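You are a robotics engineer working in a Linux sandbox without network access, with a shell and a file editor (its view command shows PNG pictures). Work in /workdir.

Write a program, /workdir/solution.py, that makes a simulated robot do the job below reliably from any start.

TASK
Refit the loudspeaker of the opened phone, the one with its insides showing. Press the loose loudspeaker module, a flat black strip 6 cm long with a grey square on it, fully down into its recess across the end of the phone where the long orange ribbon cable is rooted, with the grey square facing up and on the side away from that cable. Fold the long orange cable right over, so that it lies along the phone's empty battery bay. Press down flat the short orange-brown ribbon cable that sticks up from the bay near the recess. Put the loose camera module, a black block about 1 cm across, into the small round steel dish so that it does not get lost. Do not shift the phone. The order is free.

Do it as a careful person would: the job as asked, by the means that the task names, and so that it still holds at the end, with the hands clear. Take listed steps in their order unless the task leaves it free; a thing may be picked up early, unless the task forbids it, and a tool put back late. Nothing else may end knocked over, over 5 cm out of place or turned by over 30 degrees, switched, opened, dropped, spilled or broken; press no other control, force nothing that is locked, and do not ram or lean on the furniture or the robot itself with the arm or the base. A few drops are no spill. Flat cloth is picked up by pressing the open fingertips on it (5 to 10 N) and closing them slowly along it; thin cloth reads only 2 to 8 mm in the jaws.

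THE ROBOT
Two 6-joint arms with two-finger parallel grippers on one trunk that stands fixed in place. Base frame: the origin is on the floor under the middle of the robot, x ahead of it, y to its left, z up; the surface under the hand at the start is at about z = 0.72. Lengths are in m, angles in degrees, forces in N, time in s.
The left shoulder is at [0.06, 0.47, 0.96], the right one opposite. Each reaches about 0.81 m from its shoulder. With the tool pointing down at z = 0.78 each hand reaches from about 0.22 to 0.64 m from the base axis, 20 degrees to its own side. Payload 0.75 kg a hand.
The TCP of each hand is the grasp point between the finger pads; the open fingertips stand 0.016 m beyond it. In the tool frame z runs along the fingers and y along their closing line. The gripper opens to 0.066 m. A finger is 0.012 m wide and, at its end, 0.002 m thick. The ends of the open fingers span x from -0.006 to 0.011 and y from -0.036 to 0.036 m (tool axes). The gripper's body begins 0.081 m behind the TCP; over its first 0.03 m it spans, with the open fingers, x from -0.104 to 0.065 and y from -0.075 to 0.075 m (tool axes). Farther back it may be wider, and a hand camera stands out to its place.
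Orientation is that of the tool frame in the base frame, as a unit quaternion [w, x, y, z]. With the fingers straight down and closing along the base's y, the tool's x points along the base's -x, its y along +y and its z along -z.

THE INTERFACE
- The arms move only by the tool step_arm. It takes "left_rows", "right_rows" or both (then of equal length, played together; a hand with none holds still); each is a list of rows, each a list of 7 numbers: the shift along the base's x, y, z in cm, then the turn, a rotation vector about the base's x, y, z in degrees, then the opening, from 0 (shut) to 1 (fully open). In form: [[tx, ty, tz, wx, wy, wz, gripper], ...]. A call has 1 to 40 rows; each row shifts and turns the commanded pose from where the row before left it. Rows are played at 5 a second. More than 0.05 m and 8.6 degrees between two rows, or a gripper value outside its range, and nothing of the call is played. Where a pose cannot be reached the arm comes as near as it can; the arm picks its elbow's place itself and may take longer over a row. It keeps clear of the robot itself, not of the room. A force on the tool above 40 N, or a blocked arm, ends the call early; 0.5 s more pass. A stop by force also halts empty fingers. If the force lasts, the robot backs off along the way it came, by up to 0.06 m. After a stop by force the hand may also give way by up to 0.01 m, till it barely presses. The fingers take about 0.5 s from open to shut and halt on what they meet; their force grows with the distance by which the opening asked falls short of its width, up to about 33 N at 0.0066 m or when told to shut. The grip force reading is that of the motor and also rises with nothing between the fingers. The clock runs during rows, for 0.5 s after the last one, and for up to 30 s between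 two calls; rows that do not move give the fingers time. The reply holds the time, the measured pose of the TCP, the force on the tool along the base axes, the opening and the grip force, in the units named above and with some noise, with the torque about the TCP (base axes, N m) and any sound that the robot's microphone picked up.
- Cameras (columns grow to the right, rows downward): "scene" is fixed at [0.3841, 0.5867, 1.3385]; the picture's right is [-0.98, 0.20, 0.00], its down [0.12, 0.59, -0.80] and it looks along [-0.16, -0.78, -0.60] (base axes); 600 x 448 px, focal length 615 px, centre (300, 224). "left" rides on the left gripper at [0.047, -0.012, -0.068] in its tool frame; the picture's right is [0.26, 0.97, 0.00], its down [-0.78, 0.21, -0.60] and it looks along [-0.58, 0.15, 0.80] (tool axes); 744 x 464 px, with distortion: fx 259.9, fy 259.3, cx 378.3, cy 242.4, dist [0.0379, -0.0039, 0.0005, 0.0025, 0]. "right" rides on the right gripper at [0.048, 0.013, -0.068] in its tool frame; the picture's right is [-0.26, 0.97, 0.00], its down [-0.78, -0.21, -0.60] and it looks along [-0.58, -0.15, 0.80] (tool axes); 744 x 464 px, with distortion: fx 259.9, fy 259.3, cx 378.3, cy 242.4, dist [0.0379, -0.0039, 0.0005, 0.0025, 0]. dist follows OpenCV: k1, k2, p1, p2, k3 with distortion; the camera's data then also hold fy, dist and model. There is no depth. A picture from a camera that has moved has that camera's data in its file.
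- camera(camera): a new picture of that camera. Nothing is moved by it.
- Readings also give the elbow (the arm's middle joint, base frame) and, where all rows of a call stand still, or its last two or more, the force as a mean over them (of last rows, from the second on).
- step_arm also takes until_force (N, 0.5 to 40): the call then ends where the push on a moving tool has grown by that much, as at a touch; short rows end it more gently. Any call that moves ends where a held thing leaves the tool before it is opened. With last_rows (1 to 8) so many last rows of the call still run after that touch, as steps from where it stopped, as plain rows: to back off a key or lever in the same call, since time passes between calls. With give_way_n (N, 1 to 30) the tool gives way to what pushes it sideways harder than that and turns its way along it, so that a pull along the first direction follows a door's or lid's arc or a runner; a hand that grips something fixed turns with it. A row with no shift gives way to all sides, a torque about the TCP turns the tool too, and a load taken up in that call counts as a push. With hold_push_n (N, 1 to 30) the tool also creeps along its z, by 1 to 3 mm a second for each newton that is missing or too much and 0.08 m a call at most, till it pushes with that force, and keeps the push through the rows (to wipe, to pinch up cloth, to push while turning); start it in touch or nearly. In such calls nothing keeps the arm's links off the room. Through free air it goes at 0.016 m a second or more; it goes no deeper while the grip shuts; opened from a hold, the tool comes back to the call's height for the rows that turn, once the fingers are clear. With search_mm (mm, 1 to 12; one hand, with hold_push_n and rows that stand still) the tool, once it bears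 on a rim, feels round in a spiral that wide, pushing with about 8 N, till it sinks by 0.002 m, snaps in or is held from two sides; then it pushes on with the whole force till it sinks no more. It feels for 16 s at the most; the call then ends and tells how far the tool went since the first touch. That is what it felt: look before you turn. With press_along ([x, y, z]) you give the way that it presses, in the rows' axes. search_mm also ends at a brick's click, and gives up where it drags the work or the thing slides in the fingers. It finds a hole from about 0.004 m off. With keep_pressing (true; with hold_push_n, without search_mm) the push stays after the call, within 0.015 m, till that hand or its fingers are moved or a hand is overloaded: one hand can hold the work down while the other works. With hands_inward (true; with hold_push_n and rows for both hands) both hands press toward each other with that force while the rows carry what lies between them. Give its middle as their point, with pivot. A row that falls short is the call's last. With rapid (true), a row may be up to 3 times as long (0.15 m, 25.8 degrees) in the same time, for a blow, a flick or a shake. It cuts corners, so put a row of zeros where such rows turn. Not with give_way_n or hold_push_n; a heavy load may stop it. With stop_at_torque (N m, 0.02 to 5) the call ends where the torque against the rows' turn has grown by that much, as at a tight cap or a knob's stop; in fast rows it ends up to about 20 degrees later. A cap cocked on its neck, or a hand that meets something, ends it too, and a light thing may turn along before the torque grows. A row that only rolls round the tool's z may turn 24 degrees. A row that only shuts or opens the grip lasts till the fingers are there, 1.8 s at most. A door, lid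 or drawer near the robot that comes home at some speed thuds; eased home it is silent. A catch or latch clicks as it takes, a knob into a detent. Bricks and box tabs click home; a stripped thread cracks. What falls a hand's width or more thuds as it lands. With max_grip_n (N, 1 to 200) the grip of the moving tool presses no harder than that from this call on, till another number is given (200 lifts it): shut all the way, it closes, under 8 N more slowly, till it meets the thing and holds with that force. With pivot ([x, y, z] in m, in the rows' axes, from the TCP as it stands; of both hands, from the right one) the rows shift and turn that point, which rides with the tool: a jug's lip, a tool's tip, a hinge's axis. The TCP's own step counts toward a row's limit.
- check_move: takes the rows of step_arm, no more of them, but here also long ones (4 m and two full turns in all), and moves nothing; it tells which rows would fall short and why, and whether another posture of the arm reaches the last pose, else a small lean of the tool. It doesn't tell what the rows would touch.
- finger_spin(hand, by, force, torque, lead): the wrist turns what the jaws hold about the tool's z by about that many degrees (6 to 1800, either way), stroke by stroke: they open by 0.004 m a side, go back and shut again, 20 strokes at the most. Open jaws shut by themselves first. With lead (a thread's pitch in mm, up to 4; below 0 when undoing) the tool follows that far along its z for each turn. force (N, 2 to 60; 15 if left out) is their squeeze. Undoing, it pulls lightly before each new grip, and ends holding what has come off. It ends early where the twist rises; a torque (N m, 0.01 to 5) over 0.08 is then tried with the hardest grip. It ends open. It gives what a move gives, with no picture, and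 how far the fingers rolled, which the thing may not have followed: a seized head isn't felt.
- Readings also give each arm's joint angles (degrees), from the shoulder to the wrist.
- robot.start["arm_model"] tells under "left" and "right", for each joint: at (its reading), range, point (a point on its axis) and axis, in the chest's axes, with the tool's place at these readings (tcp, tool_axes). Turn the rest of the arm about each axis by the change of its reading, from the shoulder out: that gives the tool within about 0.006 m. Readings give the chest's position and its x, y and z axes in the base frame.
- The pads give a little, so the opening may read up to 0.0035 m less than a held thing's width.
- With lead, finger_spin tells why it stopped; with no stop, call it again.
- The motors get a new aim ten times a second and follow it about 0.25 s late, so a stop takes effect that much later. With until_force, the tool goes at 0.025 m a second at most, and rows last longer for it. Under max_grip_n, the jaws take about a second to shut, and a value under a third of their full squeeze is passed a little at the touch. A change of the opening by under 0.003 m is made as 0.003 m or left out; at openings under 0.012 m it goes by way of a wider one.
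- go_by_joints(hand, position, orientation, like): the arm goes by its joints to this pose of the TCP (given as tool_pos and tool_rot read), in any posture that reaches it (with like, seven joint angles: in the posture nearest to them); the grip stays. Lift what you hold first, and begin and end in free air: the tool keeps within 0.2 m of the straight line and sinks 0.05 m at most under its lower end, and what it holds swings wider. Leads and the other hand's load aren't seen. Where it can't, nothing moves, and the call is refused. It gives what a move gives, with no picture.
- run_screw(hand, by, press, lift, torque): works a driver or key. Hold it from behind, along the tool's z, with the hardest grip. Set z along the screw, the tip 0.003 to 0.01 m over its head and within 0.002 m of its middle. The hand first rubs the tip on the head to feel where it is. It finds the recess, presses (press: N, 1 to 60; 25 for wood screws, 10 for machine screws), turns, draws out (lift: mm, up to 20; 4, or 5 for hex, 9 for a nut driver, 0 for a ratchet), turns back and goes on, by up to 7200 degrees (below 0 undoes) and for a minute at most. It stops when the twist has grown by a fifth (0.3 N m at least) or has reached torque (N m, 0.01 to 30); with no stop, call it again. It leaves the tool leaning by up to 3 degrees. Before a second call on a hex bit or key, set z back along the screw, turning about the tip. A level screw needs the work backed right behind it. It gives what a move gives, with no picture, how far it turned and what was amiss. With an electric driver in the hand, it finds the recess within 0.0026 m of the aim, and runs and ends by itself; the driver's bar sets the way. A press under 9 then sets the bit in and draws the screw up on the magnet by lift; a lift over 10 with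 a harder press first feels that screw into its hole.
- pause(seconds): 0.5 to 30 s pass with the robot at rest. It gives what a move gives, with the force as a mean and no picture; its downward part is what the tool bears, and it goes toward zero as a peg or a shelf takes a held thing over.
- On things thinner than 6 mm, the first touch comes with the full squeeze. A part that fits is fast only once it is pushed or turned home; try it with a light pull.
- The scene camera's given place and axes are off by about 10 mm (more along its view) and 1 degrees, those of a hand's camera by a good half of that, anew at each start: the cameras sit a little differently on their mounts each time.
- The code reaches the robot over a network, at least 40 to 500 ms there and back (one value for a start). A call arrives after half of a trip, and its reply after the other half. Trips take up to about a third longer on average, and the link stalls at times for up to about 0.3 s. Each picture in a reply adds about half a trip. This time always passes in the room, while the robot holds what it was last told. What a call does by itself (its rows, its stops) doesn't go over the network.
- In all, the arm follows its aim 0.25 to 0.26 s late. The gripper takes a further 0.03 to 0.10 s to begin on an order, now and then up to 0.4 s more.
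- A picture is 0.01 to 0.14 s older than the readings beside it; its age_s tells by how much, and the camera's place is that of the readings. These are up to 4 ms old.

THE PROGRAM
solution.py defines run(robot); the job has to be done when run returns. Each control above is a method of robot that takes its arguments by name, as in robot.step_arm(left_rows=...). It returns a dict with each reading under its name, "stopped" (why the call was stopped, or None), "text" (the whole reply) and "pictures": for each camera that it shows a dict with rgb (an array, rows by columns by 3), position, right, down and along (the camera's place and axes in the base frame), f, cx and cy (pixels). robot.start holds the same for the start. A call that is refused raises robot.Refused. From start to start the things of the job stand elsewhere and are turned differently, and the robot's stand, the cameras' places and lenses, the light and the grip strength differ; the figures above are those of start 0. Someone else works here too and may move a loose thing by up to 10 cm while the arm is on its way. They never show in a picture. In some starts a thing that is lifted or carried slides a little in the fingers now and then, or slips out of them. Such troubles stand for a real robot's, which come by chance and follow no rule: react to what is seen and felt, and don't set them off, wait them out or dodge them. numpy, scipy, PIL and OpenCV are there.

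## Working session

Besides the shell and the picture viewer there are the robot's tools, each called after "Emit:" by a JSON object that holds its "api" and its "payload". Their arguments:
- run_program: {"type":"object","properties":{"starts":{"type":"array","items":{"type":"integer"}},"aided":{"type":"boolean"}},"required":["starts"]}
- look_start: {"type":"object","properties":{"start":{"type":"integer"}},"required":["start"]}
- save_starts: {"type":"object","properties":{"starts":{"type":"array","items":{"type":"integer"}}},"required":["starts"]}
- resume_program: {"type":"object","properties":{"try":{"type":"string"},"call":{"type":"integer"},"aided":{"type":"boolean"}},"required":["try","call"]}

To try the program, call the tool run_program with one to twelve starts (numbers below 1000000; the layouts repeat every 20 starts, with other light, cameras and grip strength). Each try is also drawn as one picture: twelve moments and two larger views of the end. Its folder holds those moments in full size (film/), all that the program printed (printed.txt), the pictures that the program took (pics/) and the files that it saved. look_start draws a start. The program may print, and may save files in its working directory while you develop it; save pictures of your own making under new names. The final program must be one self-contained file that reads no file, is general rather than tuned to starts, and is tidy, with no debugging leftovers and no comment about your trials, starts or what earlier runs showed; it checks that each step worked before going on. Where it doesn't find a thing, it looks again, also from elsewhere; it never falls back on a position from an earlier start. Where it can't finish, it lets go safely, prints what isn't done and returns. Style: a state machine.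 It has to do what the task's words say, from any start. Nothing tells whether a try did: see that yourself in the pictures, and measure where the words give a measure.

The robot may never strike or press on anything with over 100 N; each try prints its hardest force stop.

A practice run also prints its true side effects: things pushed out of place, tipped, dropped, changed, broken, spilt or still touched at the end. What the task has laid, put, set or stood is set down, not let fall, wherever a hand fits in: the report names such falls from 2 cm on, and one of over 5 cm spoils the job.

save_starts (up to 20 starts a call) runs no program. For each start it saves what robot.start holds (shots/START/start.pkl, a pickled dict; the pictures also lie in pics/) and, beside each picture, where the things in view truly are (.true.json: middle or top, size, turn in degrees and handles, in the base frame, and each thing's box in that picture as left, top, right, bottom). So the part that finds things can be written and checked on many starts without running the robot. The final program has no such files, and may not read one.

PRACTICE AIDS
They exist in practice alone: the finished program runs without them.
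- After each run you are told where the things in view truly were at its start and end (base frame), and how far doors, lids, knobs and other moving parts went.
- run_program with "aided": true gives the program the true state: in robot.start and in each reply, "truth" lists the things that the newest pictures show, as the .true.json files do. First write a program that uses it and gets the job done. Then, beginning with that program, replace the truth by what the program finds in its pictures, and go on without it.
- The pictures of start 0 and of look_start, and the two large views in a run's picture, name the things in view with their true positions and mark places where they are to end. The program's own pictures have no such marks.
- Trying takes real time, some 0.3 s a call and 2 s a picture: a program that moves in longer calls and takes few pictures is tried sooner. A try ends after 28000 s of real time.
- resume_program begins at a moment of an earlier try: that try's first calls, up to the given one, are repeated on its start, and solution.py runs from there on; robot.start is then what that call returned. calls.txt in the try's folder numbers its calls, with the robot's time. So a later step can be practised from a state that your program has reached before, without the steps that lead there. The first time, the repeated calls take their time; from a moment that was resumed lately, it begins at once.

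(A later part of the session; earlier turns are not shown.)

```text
truly, at the start (base frame, m): old loudspeaker module middle [0.487, 0.15, 0.722], turned -90.0 degrees; phone speaker seat top [0.342, 0.072, 0.722], turned -92.0 degrees; wide orange flat cable middle [0.375, 0.075, 0.742], turned to 60.0 degrees (shut 0.0, open 180.0); short brown flat cable middle [0.321, 0.098, 0.738], turned to 52.0 degrees (shut 0.0, open 100.0); front camera module middle [0.505, 0.085, 0.722], turned 143.0 degrees; steel screw dish middle [0.546, 0.026, 0.728], turned 25.0 degrees; screen cleaner spray trigger middle [0.459, 0.575, 0.9], turned to -0.0 degrees (shut 0.0, open 20.0); blue flux box middle [0.511, 0.344, 0.75], turned -46.0 degrees; navy tin lid middle [0.449, 0.383, 0.736], turned -90.0 degrees; amber heat tape roll middle [0.483, 0.408, 0.74], turned -90.0 degrees; solder paste box middle [0.478, 0.363, 0.738], turned -115.0 degrees; wipes box middle [0.552, 0.405, 0.761], turned -47.0 degrees; stickers box middle [0.523, 0.442, 0.754], turned -45.0 degrees; clear parts tub middle [0.51, 0.398, 0.75], turned -46.0 degrees; navy tip cleaner tin middle [0.449, 0.383, 0.73], turned -90.0 degrees; black pry card middle [0.439, 0.383, 0.72], turned -90.0 degrees
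truly, at the end (base frame, m): old loudspeaker module middle [0.343, 0.071, 0.724], turned -93.0 degrees; phone speaker seat top [0.342, 0.072, 0.722], turned -92.0 degrees; wide orange flat cable middle [0.371, 0.101, 0.727], turned to 180.0 degrees (shut 0.0, open 180.0); short brown flat cable middle [0.321, 0.106, 0.723], turned to -0.0 degrees (shut 0.0, open 100.0); front camera module middle [0.552, 0.022, 0.726], turned 153.0 degrees; steel screw dish middle [0.546, 0.026, 0.728], turned 25.0 degrees; small parts cabinet middle [0.545, -0.32, 0.798], turned 90.0 degrees; perforated tweezer leaf middle [0.341, 0.307, 0.726], turned to 1.7 degrees (shut 0.0, open 2.0); ribbed pry tool middle [0.351, 0.335, 0.724], turned 171.0 degrees; precision screwdriver middle [0.389, 0.294, 0.726], turned -37.0 degrees; perforated tweezers middle [0.333, 0.312, 0.723], turned 147.0 degrees; fine tweezers middle [0.343, 0.275, 0.724], turned 1.0 degrees; fine tweezer leaf middle [0.335, 0.268, 0.724], turned to 8.2 degrees (shut 0.0, open 8.0); navy tin lid middle [0.449, 0.383, 0.736], turned -90.0 degrees; sim eject pin middle [0.417, 0.306, 0.72], turned -90.0 degrees; old blue toothbrush middle [0.347, 0.404, 0.727], turned -90.0 degrees
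truly, parts that move: wide orange flat cable turns from 0 (shut) to 180 (open) degrees: 60 at the start, 60 to 180 on the way, 180 at the end; short brown flat cable turns from 0 (shut) to 100 (open) degrees: 52 at the start, -0 to 52 on the way, -0 at the end; screen cleaner spray trigger turns from 0 (shut) to 20 (open) degrees: -0 at the start, -0 to -0 on the way, -0 at the end; wide cable plug turns from -25 (shut) to 1 (open) degrees: -11 at the start, -11 to -3.3 on the way, -3.3 at the end; perforated tweezer leaf turns from 0 (shut) to 2 (open) degrees: 1.7 at the start, 1.7 to 1.7 on the way, 1.7 at the end; fine tweezer leaf turns from 0 (shut) to 8 (open) degrees: 8.2 at the start, 8.2 to 8.2 on the way, 8.2 at the end; wide cable middle turns from -25 (shut) to 1 (open) degrees: -7.1 at the start, -7.1 to 1 on the way, 1 at the end; old phone battery lead turns from -10 (shut) to 170 (open) degrees: -0.1 at the start, -0.1 to -0.1 on the way, -0.1 at the end
All done.

start 130: the program ran to its end; ended at 364 s after 191 calls; force stops 0; side effects: none; picture: runs/054_start130/film.png
truly, at the start (base frame, m): old loudspeaker module middle [0.487, 0.0, 0.722], turned -90.0 degrees; phone speaker seat top [0.342, -0.078, 0.722], turned -92.0 degrees; wide orange flat cable middle [0.375, -0.075, 0.742], turned to 60.0 degrees (shut 0.0, open 180.0); short brown flat cable middle [0.321, -0.052, 0.738], turned to 52.0 degrees (shut 0.0, open 100.0); front camera module middle [0.463, 0.077, 0.722], turned -9.0 degrees; steel screw dish middle [0.527, -0.136, 0.728], turned -83.0 degrees; wide cable plug middle [0.389, -0.112, 0.791], turned to -11.0 degrees (shut -25.0, open 1.0); wide cable middle middle [0.382, -0.092, 0.768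], turned to -7.1 degrees (shut -25.0, open 1.0); old phone battery middle [0.408, -0.166, 0.722], turned -136.0 degrees; old phone battery pull tab middle [0.436, -0.194, 0.722], turned to -9.0 degrees (shut -9.0, open 180.0); fine tweezer leaf middle [0.335, 0.118, 0.724], turned to 8.2 degrees (shut 0.0, open 8.0); fine tweezers middle [0.343, 0.125, 0.724], turned 1.0 degrees; perforated tweezer leaf middle [0.341, 0.157, 0.726], turned to 1.7 degrees (shut 0.0, open 2.0); precision screwdriver middle [0.389, 0.144, 0.726], turned -37.0 degrees; perforated tweezers middle [0.333, 0.162, 0.723], turned 147.0 degrees; ribbed pry tool middle [0.351, 0.185, 0.724], turned 171.0 degrees
truly, at the end (base frame, m): old loudspeaker module middle [0.342, -0.078, 0.724], turned -92.0 degrees; phone speaker seat top [0.342, -0.078, 0.722], turned -92.0 degrees; wide orange flat cable middle [0.371, -0.049, 0.727], turned to 180.0 degrees (shut 0.0, open 180.0); short brown flat cable middle [0.321, -0.044, 0.723], turned to -0.0 degrees (shut 0.0, open 100.0); front camera module middle [0.527, -0.134, 0.726], turned -14.0 degrees; steel screw dish middle [0.528, -0.135, 0.728], turned -83.0 degrees; old blue toothbrush middle [0.347, 0.254, 0.727], turned -90.0 degrees; amber heat tape roll middle [0.483, 0.258, 0.74], turned -90.0 degrees; small parts cabinet middle [0.545, -0.47, 0.798], turned 90.0 degrees; clear parts tub middle [0.51, 0.248, 0.75], turned -46.0 degrees; ribbed pry tool middle [0.351, 0.185, 0.724], turned 171.0 degrees; old phone battery pull tab middle [0.436, -0.194, 0.722], turned to -9.0 degrees (shut -9.0, open 180.0); blue flux box middle [0.511, 0.194, 0.75], turned -46.0 degrees; old phone battery middle [0.408, -0.166, 0.722], turned -136.0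 degrees; perforated tweezer leaf middle [0.341, 0.157, 0.726], turned to 1.7 degrees (shut 0.0, open 2.0); perforated tweezers middle [0.333, 0.162, 0.723], turned 147.0 degrees
truly, parts that move: wide orange flat cable turns from 0 (shut) to 180 (open) degrees: 60 at the start, 60 to 180 on the way, 180 at the end; short brown flat cable turns from 0 (shut) to 100 (open) degrees: 52 at the start, -0 to 52 on the way, -0 at the end; wide cable plug turns from -25 (shut) to 1 (open) degrees: -11 at the start, -11 to -3.3 on the way, -3.3 at the end; wide cable middle turns from -25 (shut) to 1 (open) degrees: -7.1 at the start, -7.1 to 1 on the way, 1 at the end; old phone battery pull tab turns from -9 (shut) to 180 (open) degrees: -9 at the start, -9 to -9 on the way, -9 at the end; fine tweezer leaf turns from 0 (shut) to 8 (open) degrees: 8.2 at the start, 8.2 to 8.2 on the way, 8.2 at the end; perforated tweezer leaf turns from 0 (shut) to 2 (open) degrees: 1.7 at the start, 1.7 to 1.7 on the way, 1.7 at the end; old phone battery lead turns from -10 (shut) to 170 (open) degrees: -0.1 at the start, -0.1 to -0.1 on the way, -0.1 at the end
All done.

start 131: the program ran to its end; ended at 546 s after 287 calls; force stops 0; side effects: none; picture: runs/054_start131/film.png
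truly, at the start (base frame, m): old loudspeaker module middle [0.487, 0.0, 0.722], turned -90.0 degrees; phone speaker seat top [0.342, -0.078, 0.722], turned -92.0 degrees; wide orange flat cable middle [0.375, -0.075, 0.742], turned to 60.0 degrees (shut 0.0, open 180.0); short brown flat cable middle [0.321, -0.052, 0.738], turned to 52.0 degrees (shut 0.0, open 100.0); front camera module middle [0.473, 0.073, 0.722], turned 47.0 degrees; steel screw dish middle [0.589, -0.099, 0.728], turned 161.0 degrees; wide cable plug middle [0.389, -0.112, 0.791], turned to -11.0 degrees (shut -25.0, open 1.0); wide cable middle middle [0.382, -0.092, 0.768], turned to -7.1 degrees (shut -25.0, open 1.0); old phone battery pull tab middle [0.436, -0.194, 0.722], turned to -9.0 degrees (shut -9.0, open 180.0); old phone battery middle [0.408, -0.166, 0.722], turned -136.0 degrees; old phone battery lead middle [0.43, -0.115, 0.723], turned to -0.1 degrees (shut -10.0, open 170.0); ports drawer middle [0.549, -0.383, 0.839], slid to 0.0 (shut 0.0, open 0.105); fine tweezer leaf middle [0.335, 0.118, 0.724], turned to 8.2 degrees (shut 0.0, open 8.0); fine tweezers middle [0.343, 0.125, 0.724], turned 1.0 degrees; precision screwdriver middle [0.389, 0.144, 0.726], turned -37.0 degrees; perforated tweezer leaf middle [0.341, 0.157, 0.726], turned to 1.7 degrees (shut 0.0, open 2.0)
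truly, at the end (base frame, m): old loudspeaker module middle [0.342, -0.078, 0.724], turned -91.0 degrees; phone speaker seat top [0.342, -0.078, 0.722], turned -92.0 degrees; wide orange flat cable middle [0.371, -0.049, 0.727], turned to 180.0 degrees (shut 0.0, open 180.0); short brown flat cable middle [0.321, -0.044, 0.723], turned to -0.0 degrees (shut 0.0, open 100.0); front camera module middle [0.587, -0.102, 0.726], turned 43.0 degrees; steel screw dish middle [0.589, -0.099, 0.728], turned 161.0 degrees; ports drawer middle [0.549, -0.383, 0.839], slid to 0.0 (shut 0.0, open 0.105); cameras drawer middle [0.549, -0.47, 0.839], slid to 0.0 (shut 0.0, open 0.105); brackets drawer middle [0.549, -0.383, 0.788], slid to 0.0 (shut 0.0, open 0.105); old blue toothbrush middle [0.347, 0.254, 0.727], turned -90.0 degrees; navy tin lid middle [0.449, 0.233, 0.736], turned -90.0 degrees; stickers box middle [0.523, 0.292, 0.754], turned -45.0 degrees; amber heat tape roll middle [0.483, 0.258, 0.74], turned -90.0 degrees; small parts cabinet middle [0.545, -0.47, 0.798], turned 90.0 degrees; black pry card middle [0.439, 0.233, 0.72], turned -90.0 degrees; solder paste box middle [0.478, 0.213, 0.738], turned -115.0 degrees
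truly, parts that move: wide orange flat cable turns from 0 (shut) to 180 (open) degrees: 60 at the start, 60 to 180 on the way, 180 at the end; short brown flat cable turns from 0 (shut) to 100 (open) degrees: 52 at the start, 0 to 52 on the way, -0 at the end; wide cable plug turns from -25 (shut) to 1 (open) degrees: -11 at the start, -11 to -3.3 on the way, -3.3 at the end; wide cable middle turns from -25 (shut) to 1 (open) degrees: -7.1 at the start, -7.1 to 1 on the way, 1 at the end; old phone battery pull tab turns from -9 (shut) to 180 (open) degrees: -9 at the start, -9 to -9 on the way, -9 at the end; old phone battery lead turns from -10 (shut) to 170 (open) degrees: -0.1 at the start, -0.1 to -0.1 on the way, -0.1 at the end; ports drawer slides from 0 (shut) to 105 (open) mm: 0 at the start, 0 to 0 on the way, 0 at the end; fine tweezer leaf turns from 0 (shut) to 8 (open) degrees: 8.2 at the start, 8.2 to 8.2 on the way, 8.2 at the end
insert_speaker: the right arm did not get there: stopped in row 6 (right hand): the held thing left the tool; the commanded pose is now the measured one
insert_speaker: the right arm did not get there: stopped in row 1 (right hand): the held thing left the tool; the commanded pose is now the measured one
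All done.
```

```bash
cd /workdir && cmp solution.py sol_054.py && echo same && wc -l solution.py && python3 -m py_compile solution.py && grep -nE "open\(|pickle|np\.load|imread|imwrite|truth|start [0-9]+" solution.py | head; ls runs | tail -14; grep -iE "slip|lost|again|drop|fell|fall" runs/054_start122/printed.txt runs/054_start131/printed.txt | head -30
```

```text
same
1629 solution.py
052_start79
053_start119
054_start120
054_start121
054_start122
054_start123
054_start124
054_start125
054_start126
054_start127
054_start128
054_start129
054_start130
054_start131
```

View /workdir/runs/054_start131/film.png

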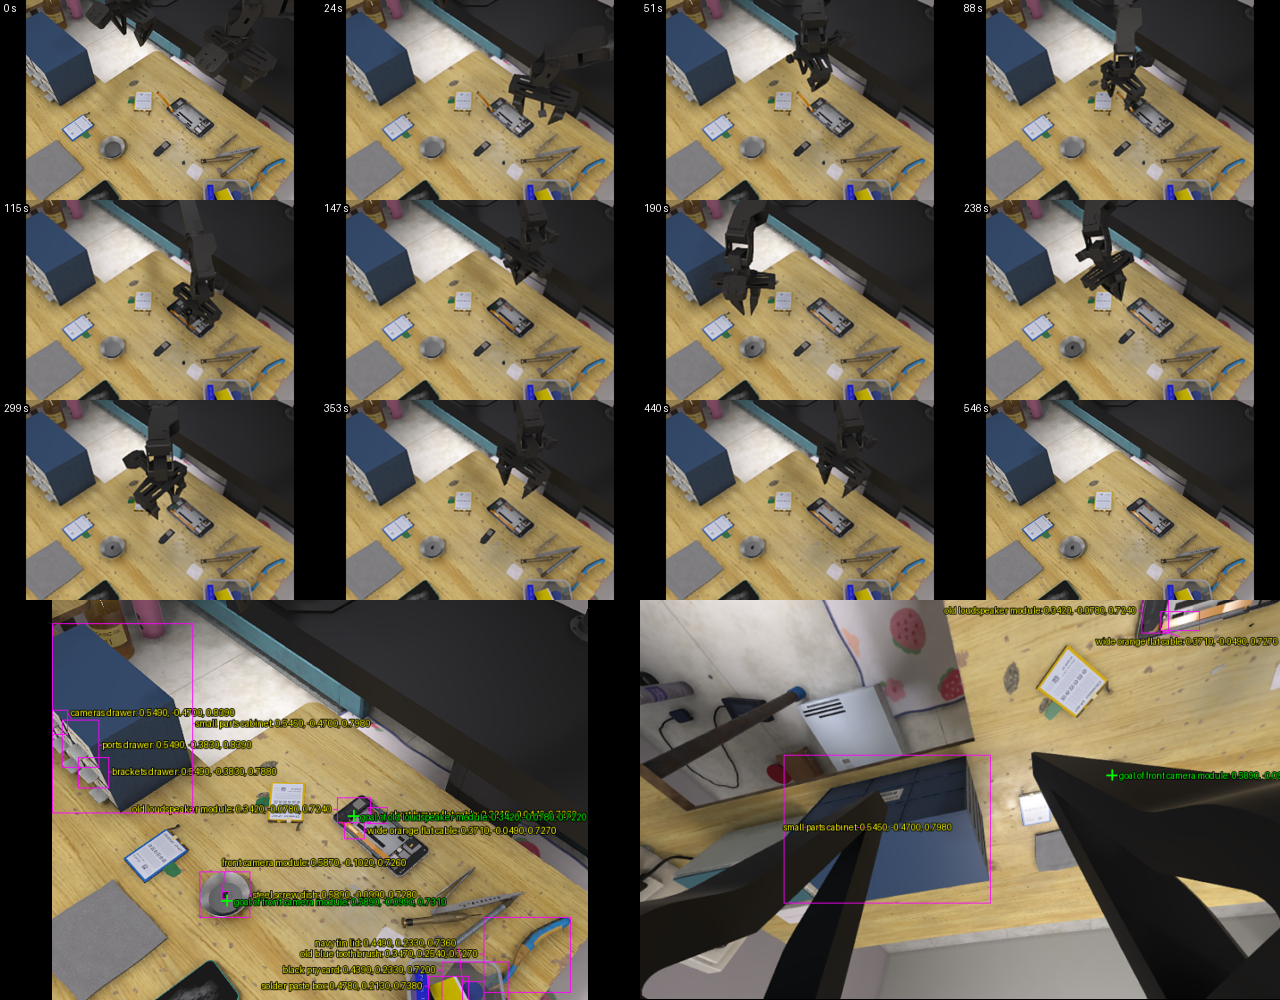

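View /workdir/runs/054_start122/film.png

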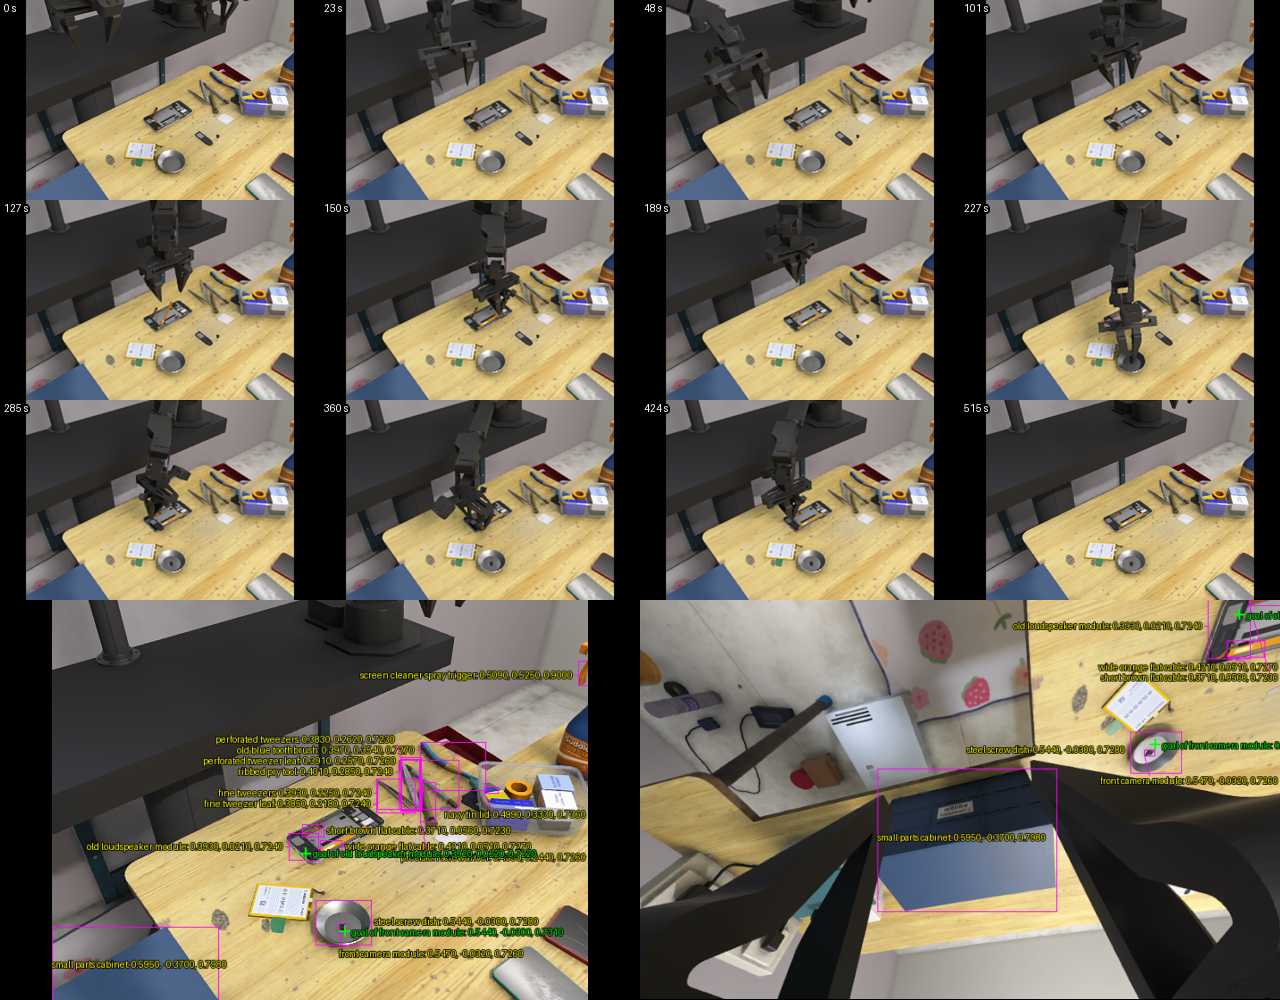

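```bash
cd /workdir && ls runs/054_start131 && for s in 122 131; do echo "== $s"; cat runs/054_start$s/printed.txt | cut -c1-220 | head -40; done; for s in 120 121 122 123 124 125 126 127 128 129 130 131; do echo -n "$s: "; tail -1 runs/054_start$s/printed.txt | cut -c1-160; grep -ciE "left the|slip" runs/054_start$s/calls.txt; done; grep -iE "left the|slip|thud" runs/054_start1*/calls.txt | cut -c1-260 | head
```

```text
calls.txt
film
film.png
pics
printed.txt
solution.py
== 122
insert_speaker: the left arm did not get there: stopped in row 15 (left hand): the held thing left the tool; the commanded pose is now the measured one
All done.
== 131
insert_speaker: the right arm did not get there: stopped in row 6 (right hand): the held thing left the tool; the commanded pose is now the measured one
insert_speaker: the right arm did not get there: stopped in row 1 (right hand): the held thing left the tool; the commanded pose is now the measured one
All done.
120: All done.
0
121: All done.
0
122: All done.
0
123: All done.
0
124: All done.
0
125: All done.
0
126: All done.
0
127: All done.
0
128: All done.
0
129: All done.
0
130: All done.
0
131: All done.
0
```

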